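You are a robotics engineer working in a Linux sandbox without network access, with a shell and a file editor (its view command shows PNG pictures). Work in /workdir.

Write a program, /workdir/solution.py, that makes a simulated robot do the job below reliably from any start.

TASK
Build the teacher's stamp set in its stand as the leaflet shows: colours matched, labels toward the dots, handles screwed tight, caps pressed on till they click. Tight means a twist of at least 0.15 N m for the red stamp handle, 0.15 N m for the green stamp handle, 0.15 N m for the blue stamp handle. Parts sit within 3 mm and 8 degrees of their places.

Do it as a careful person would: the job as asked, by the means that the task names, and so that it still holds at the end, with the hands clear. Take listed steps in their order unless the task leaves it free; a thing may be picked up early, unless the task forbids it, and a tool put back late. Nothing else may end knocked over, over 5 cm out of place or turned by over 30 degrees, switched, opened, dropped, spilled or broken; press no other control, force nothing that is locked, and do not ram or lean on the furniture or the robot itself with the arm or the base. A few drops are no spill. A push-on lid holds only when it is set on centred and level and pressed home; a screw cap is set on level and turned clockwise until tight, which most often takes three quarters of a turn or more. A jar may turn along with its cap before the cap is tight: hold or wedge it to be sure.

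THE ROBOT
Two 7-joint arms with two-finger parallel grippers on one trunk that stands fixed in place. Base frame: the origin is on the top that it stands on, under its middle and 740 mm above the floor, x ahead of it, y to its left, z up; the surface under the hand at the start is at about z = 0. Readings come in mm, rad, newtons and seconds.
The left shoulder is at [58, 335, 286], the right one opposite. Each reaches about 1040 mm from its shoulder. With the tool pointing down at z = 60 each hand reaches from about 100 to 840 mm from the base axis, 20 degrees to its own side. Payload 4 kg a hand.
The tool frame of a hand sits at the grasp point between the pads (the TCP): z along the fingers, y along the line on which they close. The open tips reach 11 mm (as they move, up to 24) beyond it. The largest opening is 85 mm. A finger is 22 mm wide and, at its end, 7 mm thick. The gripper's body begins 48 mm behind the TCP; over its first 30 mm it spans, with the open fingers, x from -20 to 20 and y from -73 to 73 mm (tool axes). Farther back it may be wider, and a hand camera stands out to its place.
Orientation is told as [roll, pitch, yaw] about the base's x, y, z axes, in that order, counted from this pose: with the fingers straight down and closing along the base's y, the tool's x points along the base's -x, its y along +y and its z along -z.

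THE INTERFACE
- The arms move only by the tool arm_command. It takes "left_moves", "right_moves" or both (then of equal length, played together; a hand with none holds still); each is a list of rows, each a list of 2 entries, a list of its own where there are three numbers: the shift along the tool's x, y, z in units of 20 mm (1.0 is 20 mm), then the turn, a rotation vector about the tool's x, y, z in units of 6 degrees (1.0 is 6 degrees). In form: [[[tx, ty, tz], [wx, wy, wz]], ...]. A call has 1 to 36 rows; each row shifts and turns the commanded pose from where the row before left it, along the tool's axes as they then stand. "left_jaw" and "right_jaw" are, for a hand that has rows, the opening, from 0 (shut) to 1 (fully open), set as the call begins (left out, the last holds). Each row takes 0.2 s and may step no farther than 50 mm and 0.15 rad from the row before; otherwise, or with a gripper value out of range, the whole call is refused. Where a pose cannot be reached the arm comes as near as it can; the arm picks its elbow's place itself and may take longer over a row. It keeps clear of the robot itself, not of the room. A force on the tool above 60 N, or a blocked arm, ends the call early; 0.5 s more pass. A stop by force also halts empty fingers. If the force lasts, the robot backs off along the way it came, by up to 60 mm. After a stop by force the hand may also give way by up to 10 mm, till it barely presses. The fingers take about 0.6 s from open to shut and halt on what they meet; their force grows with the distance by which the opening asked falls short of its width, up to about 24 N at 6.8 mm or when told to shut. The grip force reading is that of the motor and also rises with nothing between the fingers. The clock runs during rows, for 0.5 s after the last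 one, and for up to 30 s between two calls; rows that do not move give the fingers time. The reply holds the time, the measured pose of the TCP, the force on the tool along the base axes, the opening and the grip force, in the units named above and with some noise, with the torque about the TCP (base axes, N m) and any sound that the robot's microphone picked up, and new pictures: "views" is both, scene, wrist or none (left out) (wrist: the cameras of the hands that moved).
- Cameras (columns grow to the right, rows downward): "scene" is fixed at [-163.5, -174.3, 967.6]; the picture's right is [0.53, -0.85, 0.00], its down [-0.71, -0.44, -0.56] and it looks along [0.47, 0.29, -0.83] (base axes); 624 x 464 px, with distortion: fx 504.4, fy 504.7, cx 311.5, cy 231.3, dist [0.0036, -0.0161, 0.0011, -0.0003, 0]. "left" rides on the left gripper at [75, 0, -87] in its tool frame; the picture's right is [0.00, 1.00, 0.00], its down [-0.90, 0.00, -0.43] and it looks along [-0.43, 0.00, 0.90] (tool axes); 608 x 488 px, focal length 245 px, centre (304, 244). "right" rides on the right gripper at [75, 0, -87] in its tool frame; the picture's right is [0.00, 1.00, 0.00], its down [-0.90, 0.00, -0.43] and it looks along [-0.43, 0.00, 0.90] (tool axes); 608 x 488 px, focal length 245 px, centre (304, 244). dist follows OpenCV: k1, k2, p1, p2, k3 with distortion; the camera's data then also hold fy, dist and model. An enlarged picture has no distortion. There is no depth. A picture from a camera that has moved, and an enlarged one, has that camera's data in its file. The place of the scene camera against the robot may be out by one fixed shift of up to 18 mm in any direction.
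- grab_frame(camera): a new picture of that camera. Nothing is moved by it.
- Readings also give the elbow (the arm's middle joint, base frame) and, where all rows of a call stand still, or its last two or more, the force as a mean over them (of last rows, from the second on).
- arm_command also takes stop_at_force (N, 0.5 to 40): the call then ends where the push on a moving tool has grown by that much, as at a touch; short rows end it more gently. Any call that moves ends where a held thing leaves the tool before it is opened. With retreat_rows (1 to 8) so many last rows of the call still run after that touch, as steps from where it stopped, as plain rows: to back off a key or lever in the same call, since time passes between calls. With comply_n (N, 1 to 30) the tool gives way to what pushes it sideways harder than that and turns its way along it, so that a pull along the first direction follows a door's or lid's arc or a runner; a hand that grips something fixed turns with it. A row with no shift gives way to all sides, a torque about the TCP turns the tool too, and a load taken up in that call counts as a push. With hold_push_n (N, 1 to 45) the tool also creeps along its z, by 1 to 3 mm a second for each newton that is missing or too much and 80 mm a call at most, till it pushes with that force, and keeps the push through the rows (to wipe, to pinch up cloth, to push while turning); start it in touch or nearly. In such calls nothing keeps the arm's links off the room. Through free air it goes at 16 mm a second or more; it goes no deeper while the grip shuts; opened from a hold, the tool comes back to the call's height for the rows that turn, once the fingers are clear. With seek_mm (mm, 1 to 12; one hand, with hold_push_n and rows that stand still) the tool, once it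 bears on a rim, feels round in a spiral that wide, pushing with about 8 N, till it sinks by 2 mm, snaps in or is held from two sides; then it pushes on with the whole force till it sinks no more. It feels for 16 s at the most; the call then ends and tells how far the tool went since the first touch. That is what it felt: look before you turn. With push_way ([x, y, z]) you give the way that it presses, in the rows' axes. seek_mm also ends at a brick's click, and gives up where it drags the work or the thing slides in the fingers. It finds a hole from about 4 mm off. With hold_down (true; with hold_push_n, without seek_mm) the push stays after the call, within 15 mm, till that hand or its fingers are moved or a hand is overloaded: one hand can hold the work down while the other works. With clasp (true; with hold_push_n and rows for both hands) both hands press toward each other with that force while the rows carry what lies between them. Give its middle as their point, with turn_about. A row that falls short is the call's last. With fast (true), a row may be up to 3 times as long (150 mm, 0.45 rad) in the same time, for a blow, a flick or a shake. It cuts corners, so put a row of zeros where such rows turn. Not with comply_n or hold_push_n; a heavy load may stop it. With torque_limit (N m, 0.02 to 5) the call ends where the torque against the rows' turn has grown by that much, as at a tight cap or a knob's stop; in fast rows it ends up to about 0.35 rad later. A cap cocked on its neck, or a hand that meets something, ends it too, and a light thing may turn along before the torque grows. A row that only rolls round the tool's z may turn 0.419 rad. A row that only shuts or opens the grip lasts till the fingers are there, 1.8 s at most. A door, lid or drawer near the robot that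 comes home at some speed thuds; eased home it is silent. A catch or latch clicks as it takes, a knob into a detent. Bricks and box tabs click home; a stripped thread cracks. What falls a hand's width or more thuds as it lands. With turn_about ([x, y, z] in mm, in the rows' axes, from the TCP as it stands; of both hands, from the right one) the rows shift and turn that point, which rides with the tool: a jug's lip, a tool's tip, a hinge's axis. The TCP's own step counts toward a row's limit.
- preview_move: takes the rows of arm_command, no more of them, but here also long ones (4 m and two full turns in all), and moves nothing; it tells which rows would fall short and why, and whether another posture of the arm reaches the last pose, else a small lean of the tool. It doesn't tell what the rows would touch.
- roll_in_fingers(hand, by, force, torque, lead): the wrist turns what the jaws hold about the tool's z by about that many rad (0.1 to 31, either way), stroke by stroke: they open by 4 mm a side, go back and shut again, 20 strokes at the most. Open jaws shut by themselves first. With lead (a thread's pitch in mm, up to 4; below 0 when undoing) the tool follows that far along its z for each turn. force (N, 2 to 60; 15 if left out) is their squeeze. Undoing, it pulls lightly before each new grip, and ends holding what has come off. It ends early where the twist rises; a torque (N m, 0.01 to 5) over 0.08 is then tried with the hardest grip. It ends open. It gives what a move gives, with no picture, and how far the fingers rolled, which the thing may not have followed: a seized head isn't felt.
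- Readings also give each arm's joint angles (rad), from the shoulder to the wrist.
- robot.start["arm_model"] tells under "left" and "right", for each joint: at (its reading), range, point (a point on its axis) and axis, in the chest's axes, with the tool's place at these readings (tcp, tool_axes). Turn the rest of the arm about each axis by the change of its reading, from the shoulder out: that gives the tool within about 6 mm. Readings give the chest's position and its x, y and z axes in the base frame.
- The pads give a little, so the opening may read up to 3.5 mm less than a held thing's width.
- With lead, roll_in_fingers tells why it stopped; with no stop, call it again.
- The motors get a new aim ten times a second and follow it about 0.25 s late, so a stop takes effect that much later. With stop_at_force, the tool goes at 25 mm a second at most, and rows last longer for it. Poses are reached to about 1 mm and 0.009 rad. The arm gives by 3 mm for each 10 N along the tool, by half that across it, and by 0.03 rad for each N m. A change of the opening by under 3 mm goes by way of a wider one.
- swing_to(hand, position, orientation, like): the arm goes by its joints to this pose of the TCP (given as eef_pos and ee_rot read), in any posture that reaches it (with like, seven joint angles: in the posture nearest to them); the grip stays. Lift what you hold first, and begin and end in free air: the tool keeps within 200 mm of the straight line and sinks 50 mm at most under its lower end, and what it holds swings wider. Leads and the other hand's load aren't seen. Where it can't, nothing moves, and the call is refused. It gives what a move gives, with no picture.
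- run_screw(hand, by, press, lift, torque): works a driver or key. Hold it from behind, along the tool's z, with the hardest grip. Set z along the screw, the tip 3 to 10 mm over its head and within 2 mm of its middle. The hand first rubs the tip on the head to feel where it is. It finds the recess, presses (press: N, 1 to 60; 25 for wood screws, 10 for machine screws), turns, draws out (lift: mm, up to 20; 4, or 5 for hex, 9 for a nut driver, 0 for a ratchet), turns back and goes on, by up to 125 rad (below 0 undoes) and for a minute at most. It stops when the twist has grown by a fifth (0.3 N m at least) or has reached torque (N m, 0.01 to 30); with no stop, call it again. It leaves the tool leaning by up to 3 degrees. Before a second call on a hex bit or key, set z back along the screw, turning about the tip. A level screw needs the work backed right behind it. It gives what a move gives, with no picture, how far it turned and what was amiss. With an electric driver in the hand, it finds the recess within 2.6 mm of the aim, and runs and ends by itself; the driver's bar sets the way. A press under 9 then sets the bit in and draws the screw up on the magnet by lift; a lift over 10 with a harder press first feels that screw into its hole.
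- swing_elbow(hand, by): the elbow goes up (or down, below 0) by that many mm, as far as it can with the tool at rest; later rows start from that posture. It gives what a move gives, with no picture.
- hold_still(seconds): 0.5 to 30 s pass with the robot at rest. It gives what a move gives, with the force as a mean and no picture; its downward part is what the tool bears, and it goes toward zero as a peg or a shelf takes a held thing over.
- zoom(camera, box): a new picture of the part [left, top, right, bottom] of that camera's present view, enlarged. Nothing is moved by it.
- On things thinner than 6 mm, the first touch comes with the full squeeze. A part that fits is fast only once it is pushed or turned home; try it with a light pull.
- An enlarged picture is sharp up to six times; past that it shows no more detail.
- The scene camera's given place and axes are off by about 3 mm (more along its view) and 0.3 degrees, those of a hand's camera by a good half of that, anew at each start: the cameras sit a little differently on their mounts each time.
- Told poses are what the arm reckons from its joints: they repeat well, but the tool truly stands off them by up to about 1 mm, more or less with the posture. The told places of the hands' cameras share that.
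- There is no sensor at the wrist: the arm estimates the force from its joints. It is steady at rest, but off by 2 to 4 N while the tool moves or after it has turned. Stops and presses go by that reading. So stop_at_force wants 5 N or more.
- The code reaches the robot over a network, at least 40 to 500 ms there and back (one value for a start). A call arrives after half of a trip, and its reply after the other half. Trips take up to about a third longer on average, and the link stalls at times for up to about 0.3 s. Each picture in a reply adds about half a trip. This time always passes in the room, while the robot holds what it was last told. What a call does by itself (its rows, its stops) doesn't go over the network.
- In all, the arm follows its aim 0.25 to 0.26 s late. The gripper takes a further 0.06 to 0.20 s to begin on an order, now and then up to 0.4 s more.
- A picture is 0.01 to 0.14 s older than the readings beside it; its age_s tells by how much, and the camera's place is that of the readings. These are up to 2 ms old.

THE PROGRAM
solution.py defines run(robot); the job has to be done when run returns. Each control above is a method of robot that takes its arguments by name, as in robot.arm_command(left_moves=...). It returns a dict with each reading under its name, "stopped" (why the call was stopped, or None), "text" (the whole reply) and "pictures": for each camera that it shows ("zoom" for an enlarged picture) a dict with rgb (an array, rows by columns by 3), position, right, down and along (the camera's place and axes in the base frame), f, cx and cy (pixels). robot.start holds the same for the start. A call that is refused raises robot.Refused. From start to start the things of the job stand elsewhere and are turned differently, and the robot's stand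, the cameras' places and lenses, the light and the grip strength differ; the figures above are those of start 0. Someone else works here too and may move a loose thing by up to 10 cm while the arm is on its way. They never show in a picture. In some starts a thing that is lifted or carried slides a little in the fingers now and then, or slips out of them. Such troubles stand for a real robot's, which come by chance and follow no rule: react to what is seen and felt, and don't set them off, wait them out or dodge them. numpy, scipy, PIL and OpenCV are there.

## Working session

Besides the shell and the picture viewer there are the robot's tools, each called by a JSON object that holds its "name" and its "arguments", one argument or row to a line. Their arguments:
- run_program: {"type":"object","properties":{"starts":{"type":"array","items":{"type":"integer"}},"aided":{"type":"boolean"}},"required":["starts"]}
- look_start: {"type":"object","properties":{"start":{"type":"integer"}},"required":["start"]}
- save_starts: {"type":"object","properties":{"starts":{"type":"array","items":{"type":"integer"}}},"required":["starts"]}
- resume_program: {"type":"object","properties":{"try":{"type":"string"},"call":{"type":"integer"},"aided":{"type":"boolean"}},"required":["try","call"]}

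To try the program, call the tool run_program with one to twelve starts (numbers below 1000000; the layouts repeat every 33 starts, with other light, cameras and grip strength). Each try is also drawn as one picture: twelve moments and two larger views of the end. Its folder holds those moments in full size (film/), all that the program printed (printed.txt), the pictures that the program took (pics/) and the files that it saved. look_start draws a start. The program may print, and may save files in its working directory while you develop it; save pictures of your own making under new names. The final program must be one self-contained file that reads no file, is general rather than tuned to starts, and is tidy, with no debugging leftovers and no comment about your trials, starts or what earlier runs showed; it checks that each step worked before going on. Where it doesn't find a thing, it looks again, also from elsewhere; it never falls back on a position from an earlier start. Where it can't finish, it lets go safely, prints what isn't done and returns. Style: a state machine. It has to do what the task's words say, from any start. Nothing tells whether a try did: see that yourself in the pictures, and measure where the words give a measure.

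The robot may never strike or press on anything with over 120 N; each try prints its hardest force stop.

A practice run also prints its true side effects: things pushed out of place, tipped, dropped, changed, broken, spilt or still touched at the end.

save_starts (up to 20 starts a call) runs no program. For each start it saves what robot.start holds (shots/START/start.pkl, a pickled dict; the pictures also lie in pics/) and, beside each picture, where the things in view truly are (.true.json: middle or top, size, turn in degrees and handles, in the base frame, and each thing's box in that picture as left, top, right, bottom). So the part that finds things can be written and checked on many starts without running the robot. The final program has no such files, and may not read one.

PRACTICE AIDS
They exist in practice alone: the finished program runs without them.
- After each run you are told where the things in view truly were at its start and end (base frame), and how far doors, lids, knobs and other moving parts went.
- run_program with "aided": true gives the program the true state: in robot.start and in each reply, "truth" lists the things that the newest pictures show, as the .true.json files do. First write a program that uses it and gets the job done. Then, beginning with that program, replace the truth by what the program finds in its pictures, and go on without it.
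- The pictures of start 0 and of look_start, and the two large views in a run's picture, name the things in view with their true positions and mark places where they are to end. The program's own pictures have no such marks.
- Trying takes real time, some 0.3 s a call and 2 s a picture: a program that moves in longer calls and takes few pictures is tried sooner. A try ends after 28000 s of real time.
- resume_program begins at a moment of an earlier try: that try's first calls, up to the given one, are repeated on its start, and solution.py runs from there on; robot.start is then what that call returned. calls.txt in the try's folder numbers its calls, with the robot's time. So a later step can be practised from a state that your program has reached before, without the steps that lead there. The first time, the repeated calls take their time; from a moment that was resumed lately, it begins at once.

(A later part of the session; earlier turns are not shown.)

```bash
cd /workdir && cat src/80_job.py
```

```text
# ----------------------------------------------------------------------------------------------------- the job

STEPS = [Part(colour, kind) for kind in (DIE, MOUNT, HANDLE, CAP) for colour in ("blue", "green", "red")]
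STEPS.append(Part("purple", PAD))
STATIONS = [(10, 380.0, 1), (55, 380.0, -1)]  # bearing in degrees, radius, and looking outward (1) or inward (-1)
FAR_STATIONS = [(10, 590.0, -1), (-35, 380.0, -1)]
SURVEY_HEIGHT = 345.0
TOUCH = 7.0
TIGHT = 0.3
MOST_SURVEYS = 4
MOST_ATTEMPTS = 14


class Job:
    """The state machine. Each state is a method that gives the next state, or None at the end."""

    def __init__(self, robot):
        self.arms = [Arm(robot, "right"), Arm(robot, "left")]
        self.world = World()
        self.planner = Planner(self.world, self.arms)
        self.arm = None      # the arm at work
        self.part = None     # the part at hand
        self.lying = None    # its pose where it was found
        self.clutter = None  # points of the things around it
        self.grip = None     # its pose in the tool frame while it is held
        self.goal = None     # the pose that it is to take in the stand
        self.tries = Counter()

    def run(self):
        state = self.survey
        while state:
            state = state()

    # Moves and looks that the states share

    def count(self, what):
        """Counts a try at something for the part at hand. Gives how many went before."""
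        self.tries[self.part, what] += 1
        return self.tries[self.part, what] - 1

    def load(self):
        return None if self.grip is None else apply(self.grip, self.part.kind.points)

    def held(self):
        return self.arm.pose @ self.grip

    def travel(self, goal, onward=()):
        path = self.planner.route(self.arm, goal, self.load(), onward)
        return path is not None and self.arm.move(path, opening=FULL_OPENING if self.grip is None else None, still=1)

    def use(self, arm):
        """Sends the other arm to rest before an arm begins."""
        if self.arm not in (None, arm):
            self.travel(self.planner.rests[self.arm])
        self.arm = arm

    def withdraw(self, rise=0.0):
        """Up by some mm, back along the fingers, and up out of everything."""
        arm = self.arm
        clear = shifted(arm.aim, rise * UP)
        low = backed(clear, BACK_OFF)
        return arm.move([clear, low, self.planner.lifted(low, hand_boxes(arm.opening, self.load()))], still=1)

    def let_go(self):
        self.arm.set_fingers(min(self.arm.opening + 10.0, FULL_OPENING))
        self.grip = None
        self.withdraw()

    def visit(self, point, slant, whim, wish=lambda arm, T: 0.0, onward=lambda T: [T]):
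        """Goes where an empty hand sees a point. Gives the poses that it can go on through, or None."""
        def cost(arm, T):
            return 0.6 * (arm is not self.arm) + wish(arm, T)

        for arm, T in itertools.islice(self.planner.viewpoints(point, self.arms, slant, whim, cost), 8):
            self.use(arm)
            if self.travel(onward(T)[0], onward(T)[1:]):
                return onward(T)
        return None

    def stereo(self, poses, at=None, reach=0.0):
        views = [self.arm.look(at, reach)]
        for T in poses[1:]:
            self.arm.move([T], still=1)
            views.append(self.arm.look(at, reach))
        return views

    def covers(self, view, stand):
        """What hides the stand: the parts in it and the one in the hand."""
        held = [] if self.grip is None else [apply(view.tool, 1.1 * self.load())]
        return self.world.placed_solids(stand) + held

    def seek_stand(self, views, middle, reach):
        """Seeks the stand within a reach of a point. False if no turn of it fits clearly best."""
        results = [fit_stand(views, guess, self.covers, (9.0, 6.0, 4.0)) for guess in guess_stands(views, middle, reach)]
        (stand, best), (_, second) = sorted(results, key=lambda result: -result[1])[:2]
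        if best > max(0.5, second + 0.08):
            self.world.stand = stand
        return best > max(0.5, second + 0.08)

    def track_stand(self, view):
        """Measures the stand closely, and seeks it nearby if it was moved. False if it isn't found."""
        world = self.world
        for _ in range(2):
            stand, share = fit_stand([view], world.stand, self.covers, (7.0, 4.0, 2.0, 1.2), give=1.5)
            if share > 0.6:
                world.stand = stand
                return True
            if not self.seek_stand([view], world.stand[:2, 3], 170.0):
                break
        return False

    def measure_grip(self):
        """Measures how the part lies between the fingers. False if the picture doesn't show it clearly."""
        view = self.arm.look(apply(self.held(), self.part.kind.middle), 44.0)
        T, share = trace_held(view, self.part, view.tool @ self.grip)
        if share > 0.55:
            self.grip = inverse(view.tool) @ T
        return share > 0.55

    def sits_straight(self):
        """Whether the part is so held that nearly upright fingers can set it in."""
        kind = self.part.kind
        tips = lowest(inverse(self.grip), np.array(finger_boxes(self.arm.opening))) - (kind.waist - kind.bite)
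        return self.grip[2, 2] < -np.cos(0.14) and abs(apply(self.grip, kind.waist * UP)[0]) < 9.0 and tips > -1.8

    def lost(self):
        """Whether the part has left the fingers; if so, it is to be sought below them."""
        arm = self.arm
        if arm.opening > np.ptp(self.load()[:, 1]) - 7.0:
            return False
        self.world.hints.append(Hint(self.part.colour, arm.pose[:3, 3] * [1, 1, 0] + 12.0 * UP, kind=self.part.kind))
        self.grip = None
        self.withdraw()
        return True

    def lower(self, T, depth):
        """Lowers the held part to just above a pose of the tool, then feels on down by some mm at most."""
        arm = self.arm
        if arm.move([T], stop_at_force=TOUCH):
            aside = (T[:3, 3] - arm.pose[:3, 3]) * [1, 1, 0]
            arm.move([shifted(arm.aim, aside - 2.0 * UP), shifted(arm.aim, aside - depth * UP)], step=3.0, stop_at_force=TOUCH)

    def look_at_label(self, part, T, whim):
        """Looks at a long side of a mount at a pose. Gives the side of its label, or 0."""
        middle = apply(T, MOUNT.middle)

        def frontal(arm, tool):
            return 12.0 * max(0.0, 0.4 - abs(unit(apply(tool, arm.camera.mount[:3, 3]) - middle) @ T[:3, 1]))

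        if not self.visit(middle, 0.5, whim, frontal):
            return 0
        view = self.arm.look(middle, 45.0)
        T, share = retrace(view, part, T)
        return label_side(view, part, T) if share > 0.5 else 0

    def seen_in_place(self, part):
        """Whether pictures from where the hand is, or from elsewhere, show a part in its place."""
        world, kind = self.world, part.kind
        for look in range(4):
            middle = apply(part.place(world.stand), kind.middle)
            near = np.linalg.norm((self.arm.pose[:3, 3] - middle)[:2]) < 40.0 and not look
            if near or self.visit(middle, 0.3, 1.5 * look):
                self.arm.set_fingers(FULL_OPENING)
                if self.track_stand(self.arm.look()):
                    place = part.place(world.stand)
                    view = self.arm.look(apply(place, kind.middle), 48.0)
                    T, share = trace([view], part, place, [1.5, 1.5, 1.0, 0.03, 0.03, 0.05], (3.0, 1.5, 1.0),
                                     sunk=max(0.0, STAND_TOP - kind.seat))
                    distance, angle = gap(T, place)
                    if share > 0.5 and distance < 3.0 and (tilt_of(T) if kind.round else angle) < 0.12:
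                        return True
        return False

    # States

    def survey(self):
        """Looks over the whole table for the stand, the obstacles and the parts."""
        world, planner = self.world, self.planner
        before = self.tries["survey"]
        self.tries["survey"] += 1
        if before == MOST_SURVEYS:
            return self.finish
        world.hints = []
        if not before:
            for arm in self.arms:
                arm.move([shifted(arm.aim, UP * max(0.0, SURVEY_HEIGHT - arm.aim[2, 3]))])
                planner.rests[arm] = arm.station(np.radians(10), 380.0, SURVEY_HEIGHT, 0.0)
            for self.arm in self.arms:
                self.travel(planner.rests[self.arm])
        views, twist = [], (np.pi / 2, -np.pi / 2, 0.0, 0.8)[before]
        for arm in self.arms[::-1]:
            for bearing, radius, way in STATIONS + FAR_STATIONS:
                T = arm.station(np.radians(bearing), radius, SURVEY_HEIGHT, way * twist)
                if (bearing, radius, way) in STATIONS or planner.over_table(arm, T):
                    self.use(arm)
                    if self.travel(triangle(T)[0], triangle(T)[1:]):
                        station = self.stereo(triangle(T))
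                        arm.camera.tables += [table_colour(view.rgb) for view in station]
                        world.add_station(station)
                        views.append(station[0])
        planner.choose_rests()
        for self.arm in self.arms:
            self.travel(planner.rests[self.arm])
        if not views or not self.seek_stand(views, (400.0, 0.0), 560.0):
            return self.survey
        return self.find if self.part else self.calibrate

    def calibrate(self):
        """Rolls each hand above the stand, to learn where its camera truly sits."""
        world = self.world
        for arm in self.arms[::-1]:
            self.use(arm)
            views, obstacles = [], self.planner.surroundings(arm)
            for twist, height in ((-2.0, 230.0), (-0.7, 170.0), (0.7, 230.0), (2.0, 170.0)):
                poses = [arm.joined(world.stand[:3, 3] + (height + more) * UP, np.zeros(3), arm.inward * twist)
                         for more in (0, 60, 120)]
                clear = [T for T in poses
                         if np.isfinite(arm.strain(T)) and room(arm, T, hand_boxes(FULL_OPENING), obstacles) > 15.0]
                if clear and self.travel(clear[0]):
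                    views.append(arm.look())
            if len(views) >= 3:
                stand, share = fit_stand(views, world.stand, self.covers, (9.0, 6.0, 4.0, 3.0, 2.0, 1.5), camera=arm.camera)
                if share > 0.65:
                    world.stand = stand
                else:
                    arm.camera.fix = np.eye(4)
        return self.next_part

    def next_part(self):
        left = [part for part in STEPS if part not in self.world.placed]
        self.part = left[0] if left else None
        return self.find if left else self.inspect

    def find(self):
        """Looks closely at the likeliest place of the part, and measures it and what lies around it."""
        world, part = self.world, self.part
        hint = world.best_hint(part)
        if hint is None:
            return self.survey
        hint.visits += 1
        place = part.place(world.stand)[:3, 3]

        def handiness(arm, _):
            strains = [arm.strain(arm.joined(point + 30.0 * UP, np.zeros(3), 0.0)) for point in (hint.point, place)]
            return min(strains[0], 2.0) + 0.5 * min(strains[1], 2.0) + np.linalg.norm(hint.point - arm.shoulder) / 400.0

        poses = self.visit(hint.point, 0.1, 1.5 * (hint.visits - 1), handiness, triangle)
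        if poses is None:
            return self.find
        views = self.stereo(poses, hint.point, 100.0)
        sightings = []
        for point, outlines in matched_patches(views, part.colour):
            if world.may_be_loose(part.colour, point):
                seen = world.hint_at(part.colour, point)
                if np.mean([outline.free for outline in outlines]) > 0.7:
                    found, T, share = identify(point, outlines, part.colour)
                    if share > 0.58:
                        seen.kind, seen.point = found.kind, apply(T, found.kind.middle)
                        sightings += [(share, T, seen)] if found == part else []
        if not sightings:
            hint.kind = None if hint.kind is part.kind else hint.kind
            world.add_hints(self.arm.look())
            return self.find
        share, T, seen = max(sightings, key=lambda sighting: sighting[0])
        seen.visits = 0
        self.lying = settled(views, part, T, share)
        pixels, points = edge_points(views, 135.0)
        own = views[0].drawn([apply(self.lying, solid) for solid in part.kind.solids], 7)
        self.clutter = thinned(points[~own[pixels[:, 1], pixels[:, 0]] & (points[:, 2] > 2.5)], 3.0, 6)
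        if self.count("pick") == MOST_ATTEMPTS:
            return self.finish
        return self.read_label if part.kind is MOUNT and tilt_of(self.lying) < 0.8 else self.pick

    def read_label(self):
        """Turns the mount's frame so that the label is on its -y side, as it must be in the stand's."""
        side = self.look_at_label(self.part, self.lying, 1.5 * self.tries[self.part, "unread label"])
        if not side:
            self.count("unread label")
            return self.find
        if side > 0:
            self.lying = self.lying @ pose(rotation=yawed(np.pi))
        return self.pick

    def pick(self):
        """Takes the part up."""
        part, planner = self.part, self.planner
        failed = self.tries[part, "failed pick"]
        grasps = planner.grasps(part, self.lying, self.clutter, self.arm, 0.5 - 1.0 * min(failed, 4), 0.8 * failed)
        for grasp in itertools.islice(grasps, 16):
            self.use(grasp.arm)
            T = self.lying @ grasp.frame
            high = planner.lifted(backed(T, BACK_OFF), hand_boxes(grasp.width))
            if self.travel(high, [backed(T, BACK_OFF), T]):
                break
        else:
            self.count("failed pick")
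            return self.find
        arm, middle = self.arm, apply(self.lying, part.kind.middle)
        now, share = retrace(arm.look(middle, 50.0), part, self.lying)
        if share < 0.5:
            self.count("failed pick")
            return self.find
        T = shifted(T, (apply(now, part.kind.middle) - middle) * [1, 1, 0.5])
        arm.move([backed(T, BACK_OFF)], opening=grasp.width + grasp.slack, still=2)
        arm.move([T], stop_at_force=TOUCH)
        if gap(arm.pose, T)[0] < 3.5:
            arm.set_fingers(0.0)
            if -4.5 < arm.opening - grasp.width < 2.5:
                self.world.hints.remove(self.world.hint_at(part.colour, middle))
                self.grip = inverse(grasp.frame)
                self.withdraw(14.0)
                return self.check_grip
            arm.set_fingers(grasp.width + grasp.slack)
        self.withdraw()
        self.count("failed pick")
        return self.find

    def check_grip(self):
        if self.lost():
            return self.find
        self.measure_grip()
        return self.carry if self.sits_straight() else self.set_down

    def set_down(self):
        """Puts the held part on the bare table, to take it again in a better way."""
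        arm, part = self.arm, self.part
        for spot in itertools.chain(itertools.islice(self.planner.spots(arm, part, self.grip), 0, 120, 5), [self.lying]):
            T = spot @ inverse(self.grip)
            high = self.planner.lifted(T, hand_boxes(arm.opening, self.load()))
            arrived = self.travel(high, [T, backed(T, BACK_OFF)])
            if self.lost():
                return self.find
            if arrived:
                break
        else:
            return self.finish
        self.measure_grip()
        T = spot @ inverse(self.grip)
        arm.move([shifted(T, 30.0 * UP)])
        self.lower(shifted(T, 6.0 * UP), 16.0)
        self.world.hints.append(Hint(part.colour, apply(self.held(), part.kind.middle), kind=part.kind))
        self.let_go()
        return self.find

    def carry(self):
        """Brings the part above its place, and measures the stand and the grip there."""
        arm, part, world, planner = self.arm, self.part, self.world, self.planner
        before = self.count("carry") % 5
        _, goal = planner.fitting(arm, part, inverse(self.grip), arm.opening, planner.fitting_obstacles(arm))
        if goal is None or before == 4:
            return self.set_down
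        T, local, stand = goal @ inverse(self.grip), inverse(world.stand) @ goal, world.stand
        boxes, hovers = hand_boxes(arm.opening, self.load()), [(-35.0, 75.0), (-50.0, 110.0), (0.0, 95.0), (25.0, 150.0)]
        for aside, rise in hovers[before:] + hovers[:before]:
            hover = planner.lifted(shifted(T @ pose([aside, 0.0, 0.0]), rise * UP), boxes)
            clear = room(arm, hover, boxes, planner.surroundings(arm)) > 10.0
            arrived = clear and self.travel(hover, [shifted(T, rise * UP), T])
            if self.lost():
                return self.find
            if arrived:
                break
        else:
            return self.set_down
        if not self.track_stand(arm.look()) or gap(stand, world.stand)[0] > 10.0 or not self.measure_grip():
            return self.carry
        self.goal = world.stand @ local
        return self.set_in if self.sits_straight() else self.set_down

    def set_in(self):
        """Lowers the part into its place, feeling for the way in if it bears on a rim."""
        arm, kind = self.arm, self.part.kind
        T = shifted(self.goal @ inverse(self.grip), UP * (kind.entry + 6.0 - kind.seat))
        arm.heard = []
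        arm.move([pose([*T[:2, 3], arm.aim[2, 3]], T[:3, :3]), shifted(T, 15.0 * UP)])
        if self.lost():
            return self.find

        def height():
            return self.held()[2, 3] - self.world.stand[2, 3]

        self.lower(T, kind.entry + 12.0 - kind.rest)
        if kind.rest - 3.0 < height() < kind.entry + 3.0:
            arm.move(still=5, hold_push_n=6.0)
        for _ in range(2):
            if kind.rest + 2.5 < height() < kind.entry + 3.0:
                arm.move(still=5, hold_push_n=9.0, seek_mm=3.0)
        if self.lost():
            return self.find
        if abs(height() - kind.rest) > 2.5 + kind.rest - kind.seat or height() > kind.rest + 2.5:
            self.withdraw(14.0)
            return self.carry
        return self.screw if kind is HANDLE else self.press if kind is CAP else self.release

    def screw(self):
        """Turns the handle down its stud until it is tight."""
        arm = self.arm
        foot = apply(arm.pose, self.grip[:3, 3] * [1, 0, 1])
        arm.set_fingers(arm.opening + 10.0)
        self.grip = None
        height = self.world.stand[2, 3] + HANDLE.rest + HANDLE.waist - HANDLE.bite + tip_reach(29.0)
        arm.move([arm.joined([*foot[:2], height], np.zeros(3), arm.present_twist())], still=1)
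        rolled = 0.0
        while rolled < 40.0:
            rolled += arm.roll(24.0, force=20.0, torque=TIGHT, lead=1.0)
            if arm.stopped:
                break
        self.withdraw()
        return self.verify

    def press(self):
        """Pushes the cap on until it clicks."""
        arm = self.arm
        for push in (16.0, 24.0, 32.0):
            if not arm.heard:
                arm.move(still=6, hold_push_n=push)
        return self.release

    def release(self):
        self.let_go()
        return self.verify

    def verify(self):
        """Checks in pictures that the part is in its place, and a mount's label toward its dot."""
        world, part = self.world, self.part
        world.placed.append(part)
        good = self.seen_in_place(part)
        if good and part.kind is MOUNT:
            sides = (self.look_at_label(part, part.place(world.stand), 1.5 * look) for look in range(3))
            good = next((side for side in sides if side), -1) < 0
        if not good:
            world.placed.remove(part)
            world.hints.append(Hint(part.colour, apply(part.place(world.stand), part.kind.middle), kind=part.kind))
        return self.next_part

    def inspect(self):
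        return self.finish

    def finish(self):
        """Takes the hands clear and tells what isn't done."""
        if self.grip is not None:
            self.lower(self.arm.aim, 250.0)
            self.let_go()
        self.travel(self.planner.rests[self.arm])
        left = [str(part) for part in STEPS if part not in self.world.placed]
        print("Not done: " + ", ".join(left) if left else "The stamp set is built.")
        return None


def run(robot):
    Job(robot).run()
```

```bash
cd /workdir && wc runs/011_start*/log.txt && grep -n "handle" runs/011_start1/log.txt | head -5 && awk '/FIND blue handle/{f=1} f' runs/011_start1/log.txt | cut -c1-230 | head -90
```

```text
   492   7938  44737 runs/011_start0/log.txt
   465   8071  44831 runs/011_start1/log.txt
   475   8851  47814 runs/011_start20/log.txt
   466   7554  41815 runs/011_start4/log.txt
   584   9567  52842 runs/011_start5/log.txt
   491   8192  44949 runs/011_start9/log.txt
  2973  50173 276988 total
231:[364 594s] FIND blue handle right cpu 78 real 781
233:[373 605s]    identify blue handle (527.0,467.8,-0.3 y-50.0 t0.8) q 0.85 ERR [ 0.3  1.  -0.3] true y-61.0 t0
235:[373 605s] PICK blue handle left cpu 83 real 796
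239:[380 618s] CHECK_GRIP blue handle left cpu 84 real 809
241:[381 618s] SET_DOWN blue handle left cpu 84 real 810
[364 594s] FIND blue handle right cpu 78 real 781
[364 594s]    best_hint [525. 463.  41.] [973. 201.] None v0
[373 605s]    identify blue handle (527.0,467.8,-0.3 y-50.0 t0.8) q 0.85 ERR [ 0.3  1.  -0.3] true y-61.0 t0
[373 605s]    settled (527.5,468.1,-0.3 y-44.4 t0.0) ERR [ 0.5  1.1 -0.3] true y-61.0 t0
[373 605s] PICK blue handle left cpu 83 real 796
[376 610s]    retrace (527.7,468.2,-0.4 y-43.9 t0.0) moved [0.2 0.2 0.1] 0.4d q 0.94 ERR [ 0.7  1.2 -0.4] true y-61.0 t0
[378 615s]    move l stop=7.0 at [527.6 468.7  52.1] off [-0.1  0.5  0.7] w 43.2 F [-0.5, 1.1, 0.9]  
[379 616s]    move l open=0.0 at [527.6 468.6  52. ] w 28.4 F [-0.5, 1.1, 1.4]  
[380 618s] CHECK_GRIP blue handle left cpu 84 real 809
[381 618s]    trace_held (524.2,456.3,80.3 y-44.4 t26.4) moved [-2.1  1.4 -4.3] 26.4d q 0.73 ERR [ 0.5 -0.6  4.6] true y-61.0 t0
[381 618s] SET_DOWN blue handle left cpu 84 real 810
[382 618s]    in_reach left NO goal [180. -10.  86.] left hand would fall short: row 17 (row 17: the arm would meet the robot's body; short by 10.0 mm and 0.0 rad; another posture of the arm reaches the last pose)
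[385 626s]    trace_held (207.3,-9.9,85.7 y-119.8 t1.9) moved [ 0.7  0.2 -1.3] 1.8d q 0.82 ERR [-1.8 -0.1  5.7] true y-134.0 t26
[387 631s]    move l X stop=7.0 at [199.5  -9.2  51.5] off [-0.2  0.9  1.1] w 28.4 F [0.1, -0.4, 1.5] foot [207.8 -11.2   7.1] the force on the tool changed by as much as was as 
[389 634s] FIND blue handle left cpu 84 real 830
[389 634s]    best_hint [208. -11.  38.] [] handle v0
[396 641s]    identify blue handle (238.6,-17.6,10.6 y-175.0 t83.4) q 0.85 ERR [-0.2  1.  -0.4] true y-128.0 t83
[396 641s]    settled (238.6,-17.6,10.6 y-175.0 t83.4) ERR [-0.2  1.  -0.4] true y-128.0 t83
[396 641s] PICK blue handle left cpu 88 real 841
[399 646s]    retrace (238.6,-18.2,9.7 y-175.7 t81.6) moved [0.1 0.5 0.1] 1.9d q 0.91 ERR [-0.1  0.5 -0.5] true y-128.0 t83
[401 651s]    move l stop=7.0 at [203.5 -17.5  29.9] off [-0.2 -0.2  0.3] w 42.8 F [2.3, 1.7, 0.2]  
[402 653s]    move l open=0.0 at [203.6 -17.2  29.7] w 28.4 F [2.2, 1.4, 0.6]  
[403 654s] CHECK_GRIP blue handle left cpu 88 real 860
[404 654s]    trace_held (243.1,-18.9,87.1 y-175.6 t81.7) moved [-0.1  1.7  1.8] 1.8d q 0.70 ERR [-0.6 -0.2 -1.1] true y-125.0 t84
[404 654s] SET_DOWN blue handle left cpu 89 real 862
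[407 657s]    trace_held (238.9,-14.3,90.9 y179.9 t89.7) moved [-0.1  0.   0.4] 0.4d q 0.70 ERR [ 0.1  0.6 -2. ] true y-84.0 t92
[409 661s]    move l stop=7.0 at [201.6  -9.5  37.5] off [0.1 0.2 0.4] w 28.4 F [-0.1, 0.1, 1.2] foot [238.5 -15.1  20.8]  
[410 663s]    move l X stop=7.0 at [202.2  -9.8  29. ] off [0.8 0.  7.9] w 28.4 F [0.5, 0.4, 0.5] foot [239.1 -15.3  12.3] the force on the tool changed by as much as was as 
[412 666s] FIND blue handle left cpu 90 real 881
[412 666s]    best_hint [209. -12.  12.] [] handle v0
[419 672s]    identify blue handle (242.3,-10.3,9.8 y14.1 t82.7) q 0.90 ERR [-0.2  0.5 -0.9] true y-112.0 t83
[419 672s]    settled (242.3,-10.3,9.8 y14.1 t82.7) ERR [-0.2  0.5 -0.9] true y-112.0 t83
[419 672s] PICK blue handle left cpu 95 real 895
[422 677s]    retrace (241.8,-10.5,9.2 y17.4 t81.3) moved [-0.4  0.2  0. ] 3.6d q 0.89 ERR [-0.7  0.3 -0.9] true y-112.0 t83
[424 681s]    move l stop=7.0 at [206.8  -5.   29.3] off [-0.6  0.3  0.1] w 43.6 F [-2.7, 0.7, -0.2]  
[425 683s]    move l open=0.0 at [206.8  -5.   29. ] w 28.4 F [-2.4, 1.0, -0.4]  
[426 684s] CHECK_GRIP blue handle left cpu 95 real 910
[427 684s]    trace_held (247.1,-11.6,87.3 y14.1 t80.5) moved [1.1 1.6 1.2] 2.4d q 0.68 ERR [-0.3  0.2 -1.4] true y-113.0 t83
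[427 684s] SET_DOWN blue handle left cpu 96 real 912
[430 688s]    trace_held (237.2,-6.9,90.8 y29.9 t90.2) moved [ 0.1  0.1 -0.3] 0.3d q 0.67 ERR [ 0.4 -0.2 -1.3] true y-79.0 t92
[432 692s]    move l stop=7.0 at [199.3 -11.   35.7] off [-0.4  0.4 -0.1] w 28.4 F [-1.4, -0.1, 0.4] foot [238.1  -7.8  20.6]  
[433 693s]    move l X stop=7.0 at [200.  -12.2  28.2] off [-0.1 -0.3  8.4] w 28.4 F [1.5, 0.9, 0.6] foot [238.8  -8.9  13.1] the force on the tool changed by as much as was as 
[435 697s] FIND blue handle left cpu 97 real 927
[435 697s]    best_hint [208. -13.  13.] [] handle v0
[442 703s]    identify blue handle (240.8,-7.0,9.4 y25.0 t82.4) q 0.91 ERR [ 0.2  0.5 -1.2] true y-101.0 t82
[442 703s]    settled (240.8,-7.0,9.4 y25.0 t82.4) ERR [ 0.2  0.5 -1.2] true y-101.0 t82
[442 703s] PICK blue handle left cpu 103 real 938
[445 712s]    retrace (242.1,-6.4,8.5 y26.6 t83.0) moved [-1.2  0.5  1.3] 1.8d q 0.88 ERR [ 1.5  1.2 -2.3] true y-101.0 t82
[447 717s]    move l stop=7.0 at [203.1 -11.1  28. ] off [-0.7  0.4 -0.3] w 43.2 F [1.3, 0.6, 2.2]  
[448 719s]    move l open=0.0 at [203.1 -11.1  28.1] w 28.4 F [1.7, 0.7, 0.9]  
[449 720s] CHECK_GRIP blue handle left cpu 104 real 952
[450 720s]    trace_held (236.6,-6.0,93.0 y24.1 t83.6) moved [-0.   1.5  0.2] 1.4d q 0.68 ERR [ 1.   1.8 -1.1] true y-98.0 t83
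[450 720s] SET_DOWN blue handle left cpu 104 real 954
[453 724s]    trace_held (237.6,-29.3,98.3 y30.1 t90.1) moved [ 0.4 -0.  -0.4] 0.1d q 0.72 ERR [ 0.3  2.  -0.7] true y-79.0 t89
[455 727s]    move l stop=7.0 at [199.2 -39.   34.2] off [ 0.1  0.6 -0.8] w 28.4 F [1.0, 0.5, 1.2] foot [237.9 -28.5  19.7]  
[456 728s]    move l X stop=7.0 at [198.2 -40.2  27.4] off [-0.9 -0.1  8.4] w 28.4 F [0.4, 0.1, 0.3] foot [237.  -29.9  12.9] the force on the tool changed by as much as was as 
[458 731s] FIND blue handle left cpu 105 real 968
[458 731s]    best_hint [207. -37.  13.] [] handle v0
[465 738s]    identify blue handle (239.0,-30.8,9.5 y-174.9 t83.0) q 0.86 ERR [-0.2  1.3 -1.3] true y-96.0 t82
[465 738s]    settled (239.0,-30.8,9.5 y-174.9 t83.0) ERR [-0.2  1.3 -1.3] true y-96.0 t82
[465 738s] PICK blue handle left cpu 110 real 980
[466 738s]    in_reach left NO goal [193. -42.  27.] left hand would fall short: row 15, 20 (row 15: the arm would meet the robot's body; short by 4.0 mm and 0.122 rad; another posture of the arm reaches the last pose)
[467 738s]    in_reach left NO goal [193. -42.  27.] left hand would fall short: row 16, 19, 21, 22 (row 16: the arm would meet the robot's body; short by 10.0 mm and 0.157 rad; another posture of the arm reaches the last pose)
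[468 738s]    in_reach left NO goal [193. -42.  27.] left hand would fall short: row 18, 21, 22 (row 18: the arm would meet the robot's body; short by 23.0 mm and 0.105 rad; another posture of the arm reaches the last pose)
[468 738s]    route left NONE to [166. -48. 101.] lean [ 0.15 -0.65  0.  ] twist 1.99
[469 738s]    in_reach left NO goal [193. -42.  27.] left hand would fall short: row 15, 20 (row 15: the arm would meet the robot's body; short by 4.0 mm and 0.122 rad; another posture of the arm reaches the last pose)
[470 738s]    in_reach left NO goal [193. -42.  27.] left hand would fall short: row 16, 19, 21, 22 (row 16: the arm would meet the robot's body; short by 10.0 mm and 0.157 rad; another posture of the arm reaches the last pose)
[471 738s]    in_reach left NO goal [193. -42.  27.] left hand would fall short: row 18, 21, 22 (row 18: the arm would meet the robot's body; short by 23.0 mm and 0.105 rad; another posture of the arm reaches the last pose)
[471 738s]    route left NONE to [166. -48. 101.] lean [ 0.15 -0.65  0.  ] twist 1.99
[472 738s]    in_reach left NO goal [192. -42.  29.] left hand would fall short: row 15, 20, 22 (row 15: the arm would meet the robot's body; short by 4.0 mm and 0.122 rad; another posture of the arm reaches the last pose)
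[473 738s]    in_reach left NO goal [192. -42.  29.] left hand would fall short: row 16, 19, 21, 22 (row 16: the arm would meet the robot's body; short by 11.0 mm and 0.157 rad; another posture of the arm reaches the last pose)
[474 738s]    in_reach left NO goal [192. -42.  29.] left hand would fall short: row 18, 21, 22 (row 18: the arm would meet the robot's body; short by 23.0 mm and 0.105 rad; another posture of the arm reaches the last pose)
[474 738s]    route left NONE to [165. -48. 101.] lean [ 0.15 -0.65  0.  ] twist 1.99
[475 738s]    in_reach left NO goal [192. -42.  29.] left hand would fall short: row 15, 20, 22 (row 15: the arm would meet the robot's body; short by 4.0 mm and 0.122 rad; another posture of the arm reaches the last pose)
[476 738s]    in_reach left NO goal [192. -42.  29.] left hand would fall short: row 16, 19, 21, 22 (row 16: the arm would meet the robot's body; short by 11.0 mm and 0.157 rad; another posture of the arm reaches the last pose)
[477 738s]    in_reach left NO goal [192. -42.  29.] left hand would fall short: row 18, 21, 22 (row 18: the arm would meet the robot's body; short by 23.0 mm and 0.105 rad; another posture of the arm reaches the last pose)
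[477 738s]    route left NONE to [165. -48. 101.] lean [ 0.15 -0.65  0.  ] twist 1.99
[480 749s]    retrace (238.7,-31.7,8.3 y179.9 t80.7) moved [-0.3  0.9  0.3] 5.7d q 0.87 ERR [-0.3  0.4 -1.5] true y-96.0 t82
[482 753s]    move l stop=7.0 at [205.2 -39.3  29.1] off [0.4 0.3 0.4] w 43.6 F [0.6, -0.2, -1.0]  
[483 755s]    move l open=0.0 at [205.1 -39.3  29.1] w 28.8 F [0.9, -0.2, -1.2]  
[484 756s] CHECK_GRIP blue handle left cpu 110 real 999
[485 756s]    trace_held (244.6,-30.6,88.6 y-175.2 t80.9) moved [-0.1  1.6  0.6] 2.1d q 0.68 ERR [-0.4 -0.5 -0.3] true y-96.0 t82
[485 756s] SET_DOWN blue handle left cpu 111 real 1001
[488 759s]    trace_held (238.8,-6.1,90.1 y179.6 t89.0) moved [-0.2 -0.   0.7] 0.7d q 0.67 ERR [ 0.   0.3 -1.4] true y-80.0 t91
[490 763s]    move l stop=7.0 at [201.4 -10.9  36.2] off [0.4 0.4 0.2] w 28.8 F [0.2, -1.4, -0.8] foot [238.7  -7.2  20.7]  
[491 764s]    move l X stop=7.0 at [202.  -11.2  28.5] off [1.4 0.6 8.5] w 28.8 F [0.9, -0.9, 0.9] foot [239.4  -7.5  13. ] the force on the tool changed by as much as was as 
[493 768s] FIND blue handle left cpu 112 real 1019
[493 768s]    best_hint [209. -12.  13.] [] handle v0
[500 774s]    identify blue handle (240.3,-4.9,9.2 y25.6 t82.0) q 0.90 ERR [-0.2  0.4 -1.2] true y-101.0 t82
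[500 774s]    settled (240.3,-4.9,9.2 y25.6 t82.0) ERR [-0.2  0.4 -1.2] true y-101.0 t82
```

```bash
cd /workdir && grep -v "in_reach" runs/011_start20/log.txt | cut -c1-210 | sed -n '18,130p'
```

```text
[74 128s] PICK blue die right cpu 18 real 138
[77 135s]    retrace (444.9,-428.4,-2.1 y-2.8 t0.0) moved [-1.3 -0.1  2. ] 0.2d q 1.00 ERR [-1.1 -0.4 -2.6] true y177.0 t0
[79 139s]    move r stop=7.0 at [ 439.5 -427.9   32.3] off [-0.   0.3  0.3] w 36.4 F [-1.0, -0.1, 0.2]  
[80 141s]    move r open=0.0 at [ 439.5 -427.9   32.3] w 30.0 F [-0.6, -0.1, 0.8]  
[81 143s] CHECK_GRIP blue die right cpu 19 real 165
[82 143s]    trace_held (433.1,-428.4,82.7 y-2.6 t1.3) moved [ 0.  -1.   0.5] 1.1d q 0.92 ERR [-1.4 -0.4 -0.8] true y177.0 t0
[82 143s] SET_DOWN blue die right cpu 19 real 166
[85 149s]    trace_held (303.9,-85.0,82.6 y-29.9 t0.3) moved [ 0.1  0.  -0.1] 0.4d q 0.93 ERR [-1.1 -0.1 -0.9] true y150.0 t1
[87 152s]    move r stop=7.0 at [299.  -82.4  39.4] off [ 0.1 -0.3  0.1] w 30.0 F [-1.1, 1.0, -0.8] foot [304.2 -84.2   6.1]  
[88 154s]    move r X stop=7.0 at [299.7 -81.4  32.8] off [1.  0.5 9.5] w 30.0 F [-0.7, -0.8, 0.8] foot [304.9 -83.2  -0.5] the force on the tool changed by as much as was as 
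[90 158s] FIND blue die right cpu 19 real 193
[90 158s]    best_hint [305. -83.   8.] [] die v0
[99 172s]    identify blue die (304.9,-84.5,-0.6 y-29.7 t2.8) q 0.96 ERR [ 0.9 -0.2 -1.1] true y150.0 t0
[99 172s]    settled (305.4,-84.3,-0.4 y-29.6 t0.0) ERR [ 0.4 -0.3 -0.9] true y150.0 t0
[99 172s] PICK blue die left cpu 28 real 221
[102 183s]    retrace (305.9,-83.3,-1.6 y-29.5 t0.0) moved [-1.1  0.1  1.1] 0.0d q 0.97 ERR [ 0.9  0.7 -2.1] true y150.0 t0
[104 188s]    move l stop=7.0 at [306.  -84.1  30.6] off [ 0.1 -0.8 -0.5] w 58.3 F [0.4, -0.3, -1.6]  
[105 190s]    move l open=0.0 at [306.1 -84.1  30.8] w 43.9 F [1.0, -0.8, -1.6]  
[106 191s] CHECK_GRIP blue die left cpu 28 real 245
[107 191s]    trace_held (305.9,-83.1,72.4 y-29.7 t1.1) moved [-1.1  0.2 -0.2] 1.4d q 0.95 ERR [ 1.   1.3 -1.1] true y150.0 t0
[107 191s] CARRY blue die left cpu 28 real 246
[110 194s]    fit_stand (152.1,-110.2,0.3 y-6.5 t0.0) q 1.00 ERR [ 0.1 -0.2  0.3] true y-7.0 t0
[111 194s]    trace_held (109.9,-103.3,97.4 y-6.8 t0.4) moved [-0.   0.  -0.1] 0.3d q 0.91 ERR [-0.2  1.8 -1.1] true y173.0 t1
[111 194s] SET_IN blue die left cpu 28 real 255
[113 198s]    move l stop=7.0 at [ 106.6 -138.8   66.6] off [-0.2 -0.1 -1.4] w 43.9 F [-1.7, 2.1, 0.4] togoal [0.1 0.1] h 34.6  
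[114 200s]    move l X stop=7.0 at [ 106.7 -138.6   60. ] off [-0.2 -0.  12. ] w 43.9 F [1.5, -0.1, 0.3] togoal [-0.1  0. ] h 28.0 the force on the tool changed by as much as was as 
[115 202s]    move l hold=6.0 at [ 107.2 -138.4   58. ] w 43.9 F [1.1, 0.4, 5.0] togoal [-0.3 -0.5] h 26.0  
[116 207s]    move l X hold=9.0 seek=3.0 at [ 106.5 -136.1   52.8] w 43.9 F [0.5, -1.1, -1.1] togoal [-2.1  0.5] h 20.7 it sank and bears again, or is held from two sides 
[116 207s] RELEASE blue die left cpu 28 real 279
[118 211s] VERIFY blue die left cpu 28 real 285
[120 213s]    fit_stand (152.3,-109.9,-0.0 y-6.5 t0.0) q 0.87 ERR [ 0.3  0.1 -0. ] true y-7.0 t0
[121 213s]    trace blue die (106.4,-136.2,22.2 y-6.7 t0.5) moved [-0.5  0.6 -0.2] 0.6d q 0.91 ERR [ 0.4 -0.4 -0.3] true y173.0 t0
[121 213s] NEXT_PART blue die left cpu 28 real 290
[121 213s] FIND green die left cpu 28 real 290
[121 213s]    best_hint [ 232. -268.   10.] [1052. 1398. 1481.] None v0
[128 221s]    identify green die (223.3,-268.8,-0.2 y164.7 t1.8) q 0.85 ERR [ 0.9 -0.2 -0.7] true y164.0 t0
[128 221s]    settled (223.6,-269.0,-0.1 y164.6 t0.0) ERR [ 0.6 -0.  -0.6] true y164.0 t0
[128 221s] PICK green die left cpu 35 real 306
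[131 228s]    retrace (223.3,-268.9,-0.8 y164.5 t0.0) moved [-0.4  0.   0.7] 0.1d q 0.99 ERR [ 0.3  0.1 -1.3] true y164.0 t0
[133 233s]    move l stop=7.0 at [ 223.8 -269.2   33.6] off [ 0.5 -0.3  0.3] w 43.6 F [-1.6, -2.0, 0.2]  
[134 235s]    move l open=0.0 at [ 223.9 -269.2   33.7] w 30.0 F [-1.4, -2.4, 0.0]  
[135 236s] CHECK_GRIP green die left cpu 35 real 326
[136 236s]    trace_held (221.9,-269.1,73.8 y164.6 t0.3) moved [-1.1  0.1  1. ] 0.2d q 0.90 ERR [-1.  -0.1 -0.7] true y164.0 t0
[136 236s] CARRY green die left cpu 35 real 328
[139 240s]    fit_stand (151.9,-110.2,-0.7 y-6.5 t0.0) q 0.83 ERR [-0.1 -0.2 -0.7] true y-7.0 t0
[140 240s]    trace_held (164.9,-59.7,95.5 y173.4 t0.6) moved [-0.1  0.   0.4] 0.6d q 0.89 ERR [-0.9 -0.8 -2. ] true y173.0 t0
[140 240s] SET_IN green die left cpu 35 real 335
[142 244s]    move l stop=7.0 at [200.8 -63.3  69.5] off [ 0.2 -0.  -1. ] w 30.0 F [-1.8, 0.2, -1.5] togoal [0.3 0. ] h 35.0  
[143 245s]    move l X stop=7.0 at [200.7 -63.1  60.2] off [0.4 0.2 9.7] w 30.0 F [-1.4, 1.3, 1.0] togoal [ 0.2 -0.2] h 25.7 the force on the tool changed by as much as was as 
[144 247s]    move l hold=6.0 at [200.5 -63.6  60. ] w 30.0 F [-0.6, 2.4, 6.6] togoal [0.2 0.3] h 25.5  
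[145 259s]    move l X hold=9.0 seek=3.0 at [197.4 -63.5  55.9] w 30.0 F [-2.0, -0.3, 1.2] togoal [-4.1  0.1] h 21.5 it sank and bears again, or is held from two sides 
[145 259s] RELEASE green die left cpu 35 real 358
[147 263s] VERIFY green die left cpu 35 real 362
[149 265s]    fit_stand (148.9,-111.1,-0.8 y-6.5 t0.0) q 0.93 ERR [-0.1 -0.1 -0.8] true y-7.0 t0
[150 265s]    trace green die (197.7,-63.6,22.7 y-6.8 t9.4) moved [-2.2 -0.5 -1.2] 9.4d q 0.85 ERR [-2.6 -0.5 -0.1] true y173.0 t0
[154 272s]    fit_stand (149.4,-110.8,-0.2 y-6.6 t0.0) q 0.96 ERR [ 0.4  0.2 -0.2] true y-7.0 t0
[155 272s]    trace green die (197.5,-65.6,22.2 y-6.8 t17.3) moved [-4.6 -0.   0.5] 17.3d q 1.00 ERR [ 1.   3.5 -1.2] true y173.0 t0
[159 278s]    fit_stand (149.3,-110.6,-0.8 y-6.6 t0.0) q 0.81 ERR [ 0.3  0.4 -0.8] true y-7.0 t0
[160 278s]    trace green die (196.8,-61.6,17.3 y-7.4 t5.7) moved [-2.7  0.2  4. ] 5.8d q 0.91 ERR [-2.2  0.9 -5.3] true y173.0 t0
[164 283s]    fit_stand (149.3,-110.4,-0.8 y-6.6 t0.0) q 0.91 ERR [ 0.3  0.6 -0.8] true y-7.0 t0
[165 283s]    trace green die (198.7,-62.9,21.1 y-6.8 t12.6) moved [-2.8 -0.2  0.7] 12.6d q 0.99 ERR [-2.7  0.2 -1.9] true y173.0 t0
[165 283s] NEXT_PART green die left cpu 36 real 384
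[165 283s] FIND green die left cpu 36 real 384
[165 283s]    best_hint [197. -64.  30.] [] die v0
[172 291s]    identify green die (196.9,-63.2,21.5 y-6.5 t2.7) q 0.82 ERR [ 0.9 -0.2 -1. ] true y173.0 t0
[172 291s]    settled (197.3,-63.2,21.7 y-6.7 t0.0) ERR [ 0.3 -0.2 -0.8] true y173.0 t0
[172 291s] PICK green die left cpu 41 real 396
[175 298s]    retrace (197.6,-61.2,23.0 y-6.4 t0.0) moved [-2.  -0.1 -1.3] 0.3d q 0.65 ERR [0.6 1.8 0.5] true y173.0 t0
[177 303s]    move l stop=7.0 at [198.1 -60.9  53.8] off [ 0.5  0.3 -0.6] w 57.6 F [-0.6, 0.9, 1.9]  
[178 305s]    move l open=0.0 at [198.1 -60.8  53.7] w 43.9 F [0.1, 0.9, 1.7]  
[179 306s] CHECK_GRIP green die left cpu 41 real 409
[180 306s]    trace_held (197.7,-63.0,80.4 y-6.5 t2.6) moved [0.9 0.1 0.3] 2.9d q 0.95 ERR [ 0.7  2.  -1.1] true y173.0 t0
[180 306s] CARRY green die left cpu 41 real 410
[183 309s]    fit_stand (149.6,-110.5,-0.6 y-6.5 t0.0) q 0.97 ERR [ 0.6  0.5 -0.6] true y-7.0 t0
[184 309s]    trace_held (203.3,-13.1,132.6 y-6.7 t1.0) moved [0.  0.  0.3] 1.0d q 0.96 ERR [ 0.2  1.6 -0.9] true y173.0 t3
[184 309s] SET_IN green die left cpu 41 real 416
[186 313s]    move l stop=7.0 at [197.9 -62.7  66.3] off [ 0.4  0.4 -1.8] w 43.9 F [1.4, -4.1, -2.2] togoal [-0.4 -0.3] h 34.2  
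[187 315s]    move l X stop=7.0 at [197.4 -63.5  61.3] off [-0.1 -0.4 15. ] w 43.9 F [0.4, 2.0, 0.3] togoal [0.5 0.1] h 29.2 the force on the tool changed by as much as was as 
[188 316s]    move l hold=6.0 at [197.6 -63.2  59.1] w 43.9 F [1.5, 2.6, 2.8] togoal [ 0.2 -0.1] h 27.0  
[189 324s]    move l X hold=9.0 seek=3.0 at [199.3 -63.5  53.9] w 43.9 F [-1.5, 0.9, 2.8] togoal [ 0.3 -1.8] h 21.8 it sank and bears again, or is held from two sides 
[189 324s] RELEASE green die left cpu 41 real 445
[191 327s] VERIFY green die left cpu 41 real 451
[193 329s]    fit_stand (150.1,-111.2,-0.3 y-7.1 t0.0) q 0.97 ERR [ 0.1 -0.2 -0.3] true y-7.0 t0
[194 329s]    trace green die (198.8,-65.1,23.0 y-7.1 t3.7) moved [ 1.5 -0.5 -1.3] 3.7d q 0.90 ERR [ 0.5 -1.4  0.4] true y173.0 t0
[194 329s] NEXT_PART green die left cpu 41 real 455
[194 329s] FIND red die left cpu 41 real 455
[194 329s]    best_hint [ 148. -258.    4.] [ 742. 1171. 1287.] None v0
[201 338s]    identify red die (155.1,-260.5,-0.5 y-33.0 t0.2) q 0.89 ERR [ 0.1  0.4 -1. ] true y147.0 t0
[201 338s]    settled (155.1,-260.5,-0.4 y-33.0 t0.0) ERR [ 0.1  0.5 -0.9] true y147.0 t0
[201 338s] PICK red die left cpu 52 real 478
[204 338s]    route left NONE to [ 169. -270.  101.] lean [ 0.14  0.22 -0.  ] twist 0.73
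[207 338s]    route left NONE to [ 169. -270.  101.] lean [ 0.14  0.22 -0.  ] twist 0.73
[212 352s]    retrace (154.3,-260.2,-0.9 y-33.2 t0.0) moved [-0.7  0.2  0.8] 0.2d q 0.95 ERR [-0.7  0.8 -1.4] true y147.0 t0
[214 357s]    move l stop=7.0 at [ 158.8 -263.3   34.2] off [-0.4  0.1 -0.1] w 43.6 F [2.4, -1.1, 0.5]  
[215 359s]    move l open=0.0 at [ 158.7 -263.4   34.2] w 30.0 F [2.6, -1.4, 0.6]  
[216 360s] CHECK_GRIP red die left cpu 52 real 519
[217 360s]    trace_held (163.2,-267.3,85.9 y-33.1 t0.4) moved [ 0.6  0.2 -0.3] 0.5d q 0.88 ERR [-0.8  0.6 -0.6] true y147.0 t0
[217 360s] SET_DOWN red die left cpu 52 real 521
[220 366s]    trace_held (302.7,-156.2,85.8 y-60.0 t0.4) moved [ 0.1  0.  -0.2] 0.4d q 0.81 ERR [-0.3  0.6 -0.7] true y120.0 t0
[222 370s]    move l stop=7.0 at [ 305.9 -160.2   40.3] off [-0.7 -0.1 -0.3] w 30.0 F [0.7, -0.6, -1.5] foot [ 303.3 -156.     5.7]  
[223 372s]    move l X stop=7.0 at [ 307.  -160.    34.5] off [-0.3 -0.   9.9] w 30.0 F [-1.4, -0.8, 0.6] foot [ 3.044e+02 -1.558e+02 -1.000e-01] the force on the tool changed by as much as was as 
[225 375s] FIND red die left cpu 53 real 537
[225 375s]    best_hint [ 304. -156.    9.] [] die v0
[232 383s]    identify red die (305.6,-156.9,-0.8 y120.1 t1.4) q 0.91 ERR [ 0.8 -0.3 -1.3] true y120.0 t0
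[232 383s]    settled (305.7,-157.1,-0.7 y120.0 t0.0) ERR [ 0.7 -0.1 -1.2] true y120.0 t0
[232 383s] PICK red die left cpu 60 real 550
[235 389s]    retrace (305.2,-157.3,-1.1 y120.0 t0.0) moved [-0.1  0.5  0.4] 0.1d q 0.99 ERR [ 0.2 -0.3 -1.6] true y120.0 t0
[237 393s]    move l stop=7.0 at [ 305.3 -156.9   32.8] off [ 0.1  0.4 -0. ] w 43.9 F [1.9, 1.7, -1.2]  
[238 395s]    move l open=0.0 at [ 305.3 -156.8   32.8] w 30.0 F [1.8, 1.8, -1.2]  
[239 397s] CHECK_GRIP red die left cpu 61 real 564
[240 397s]    trace_held (304.3,-156.9,74.3 y120.0 t1.2) moved [-0.2  0.2  0.1] 1.3d q 0.83 ERR [-0.5  0.7 -1.2] true y120.0 t0
[240 397s] CARRY red die left cpu 61 real 565
[243 401s]    fit_stand (150.3,-111.2,-0.6 y-7.1 t0.0) q 0.93 ERR [ 0.3 -0.2 -0.6] true y-7.0 t0
```

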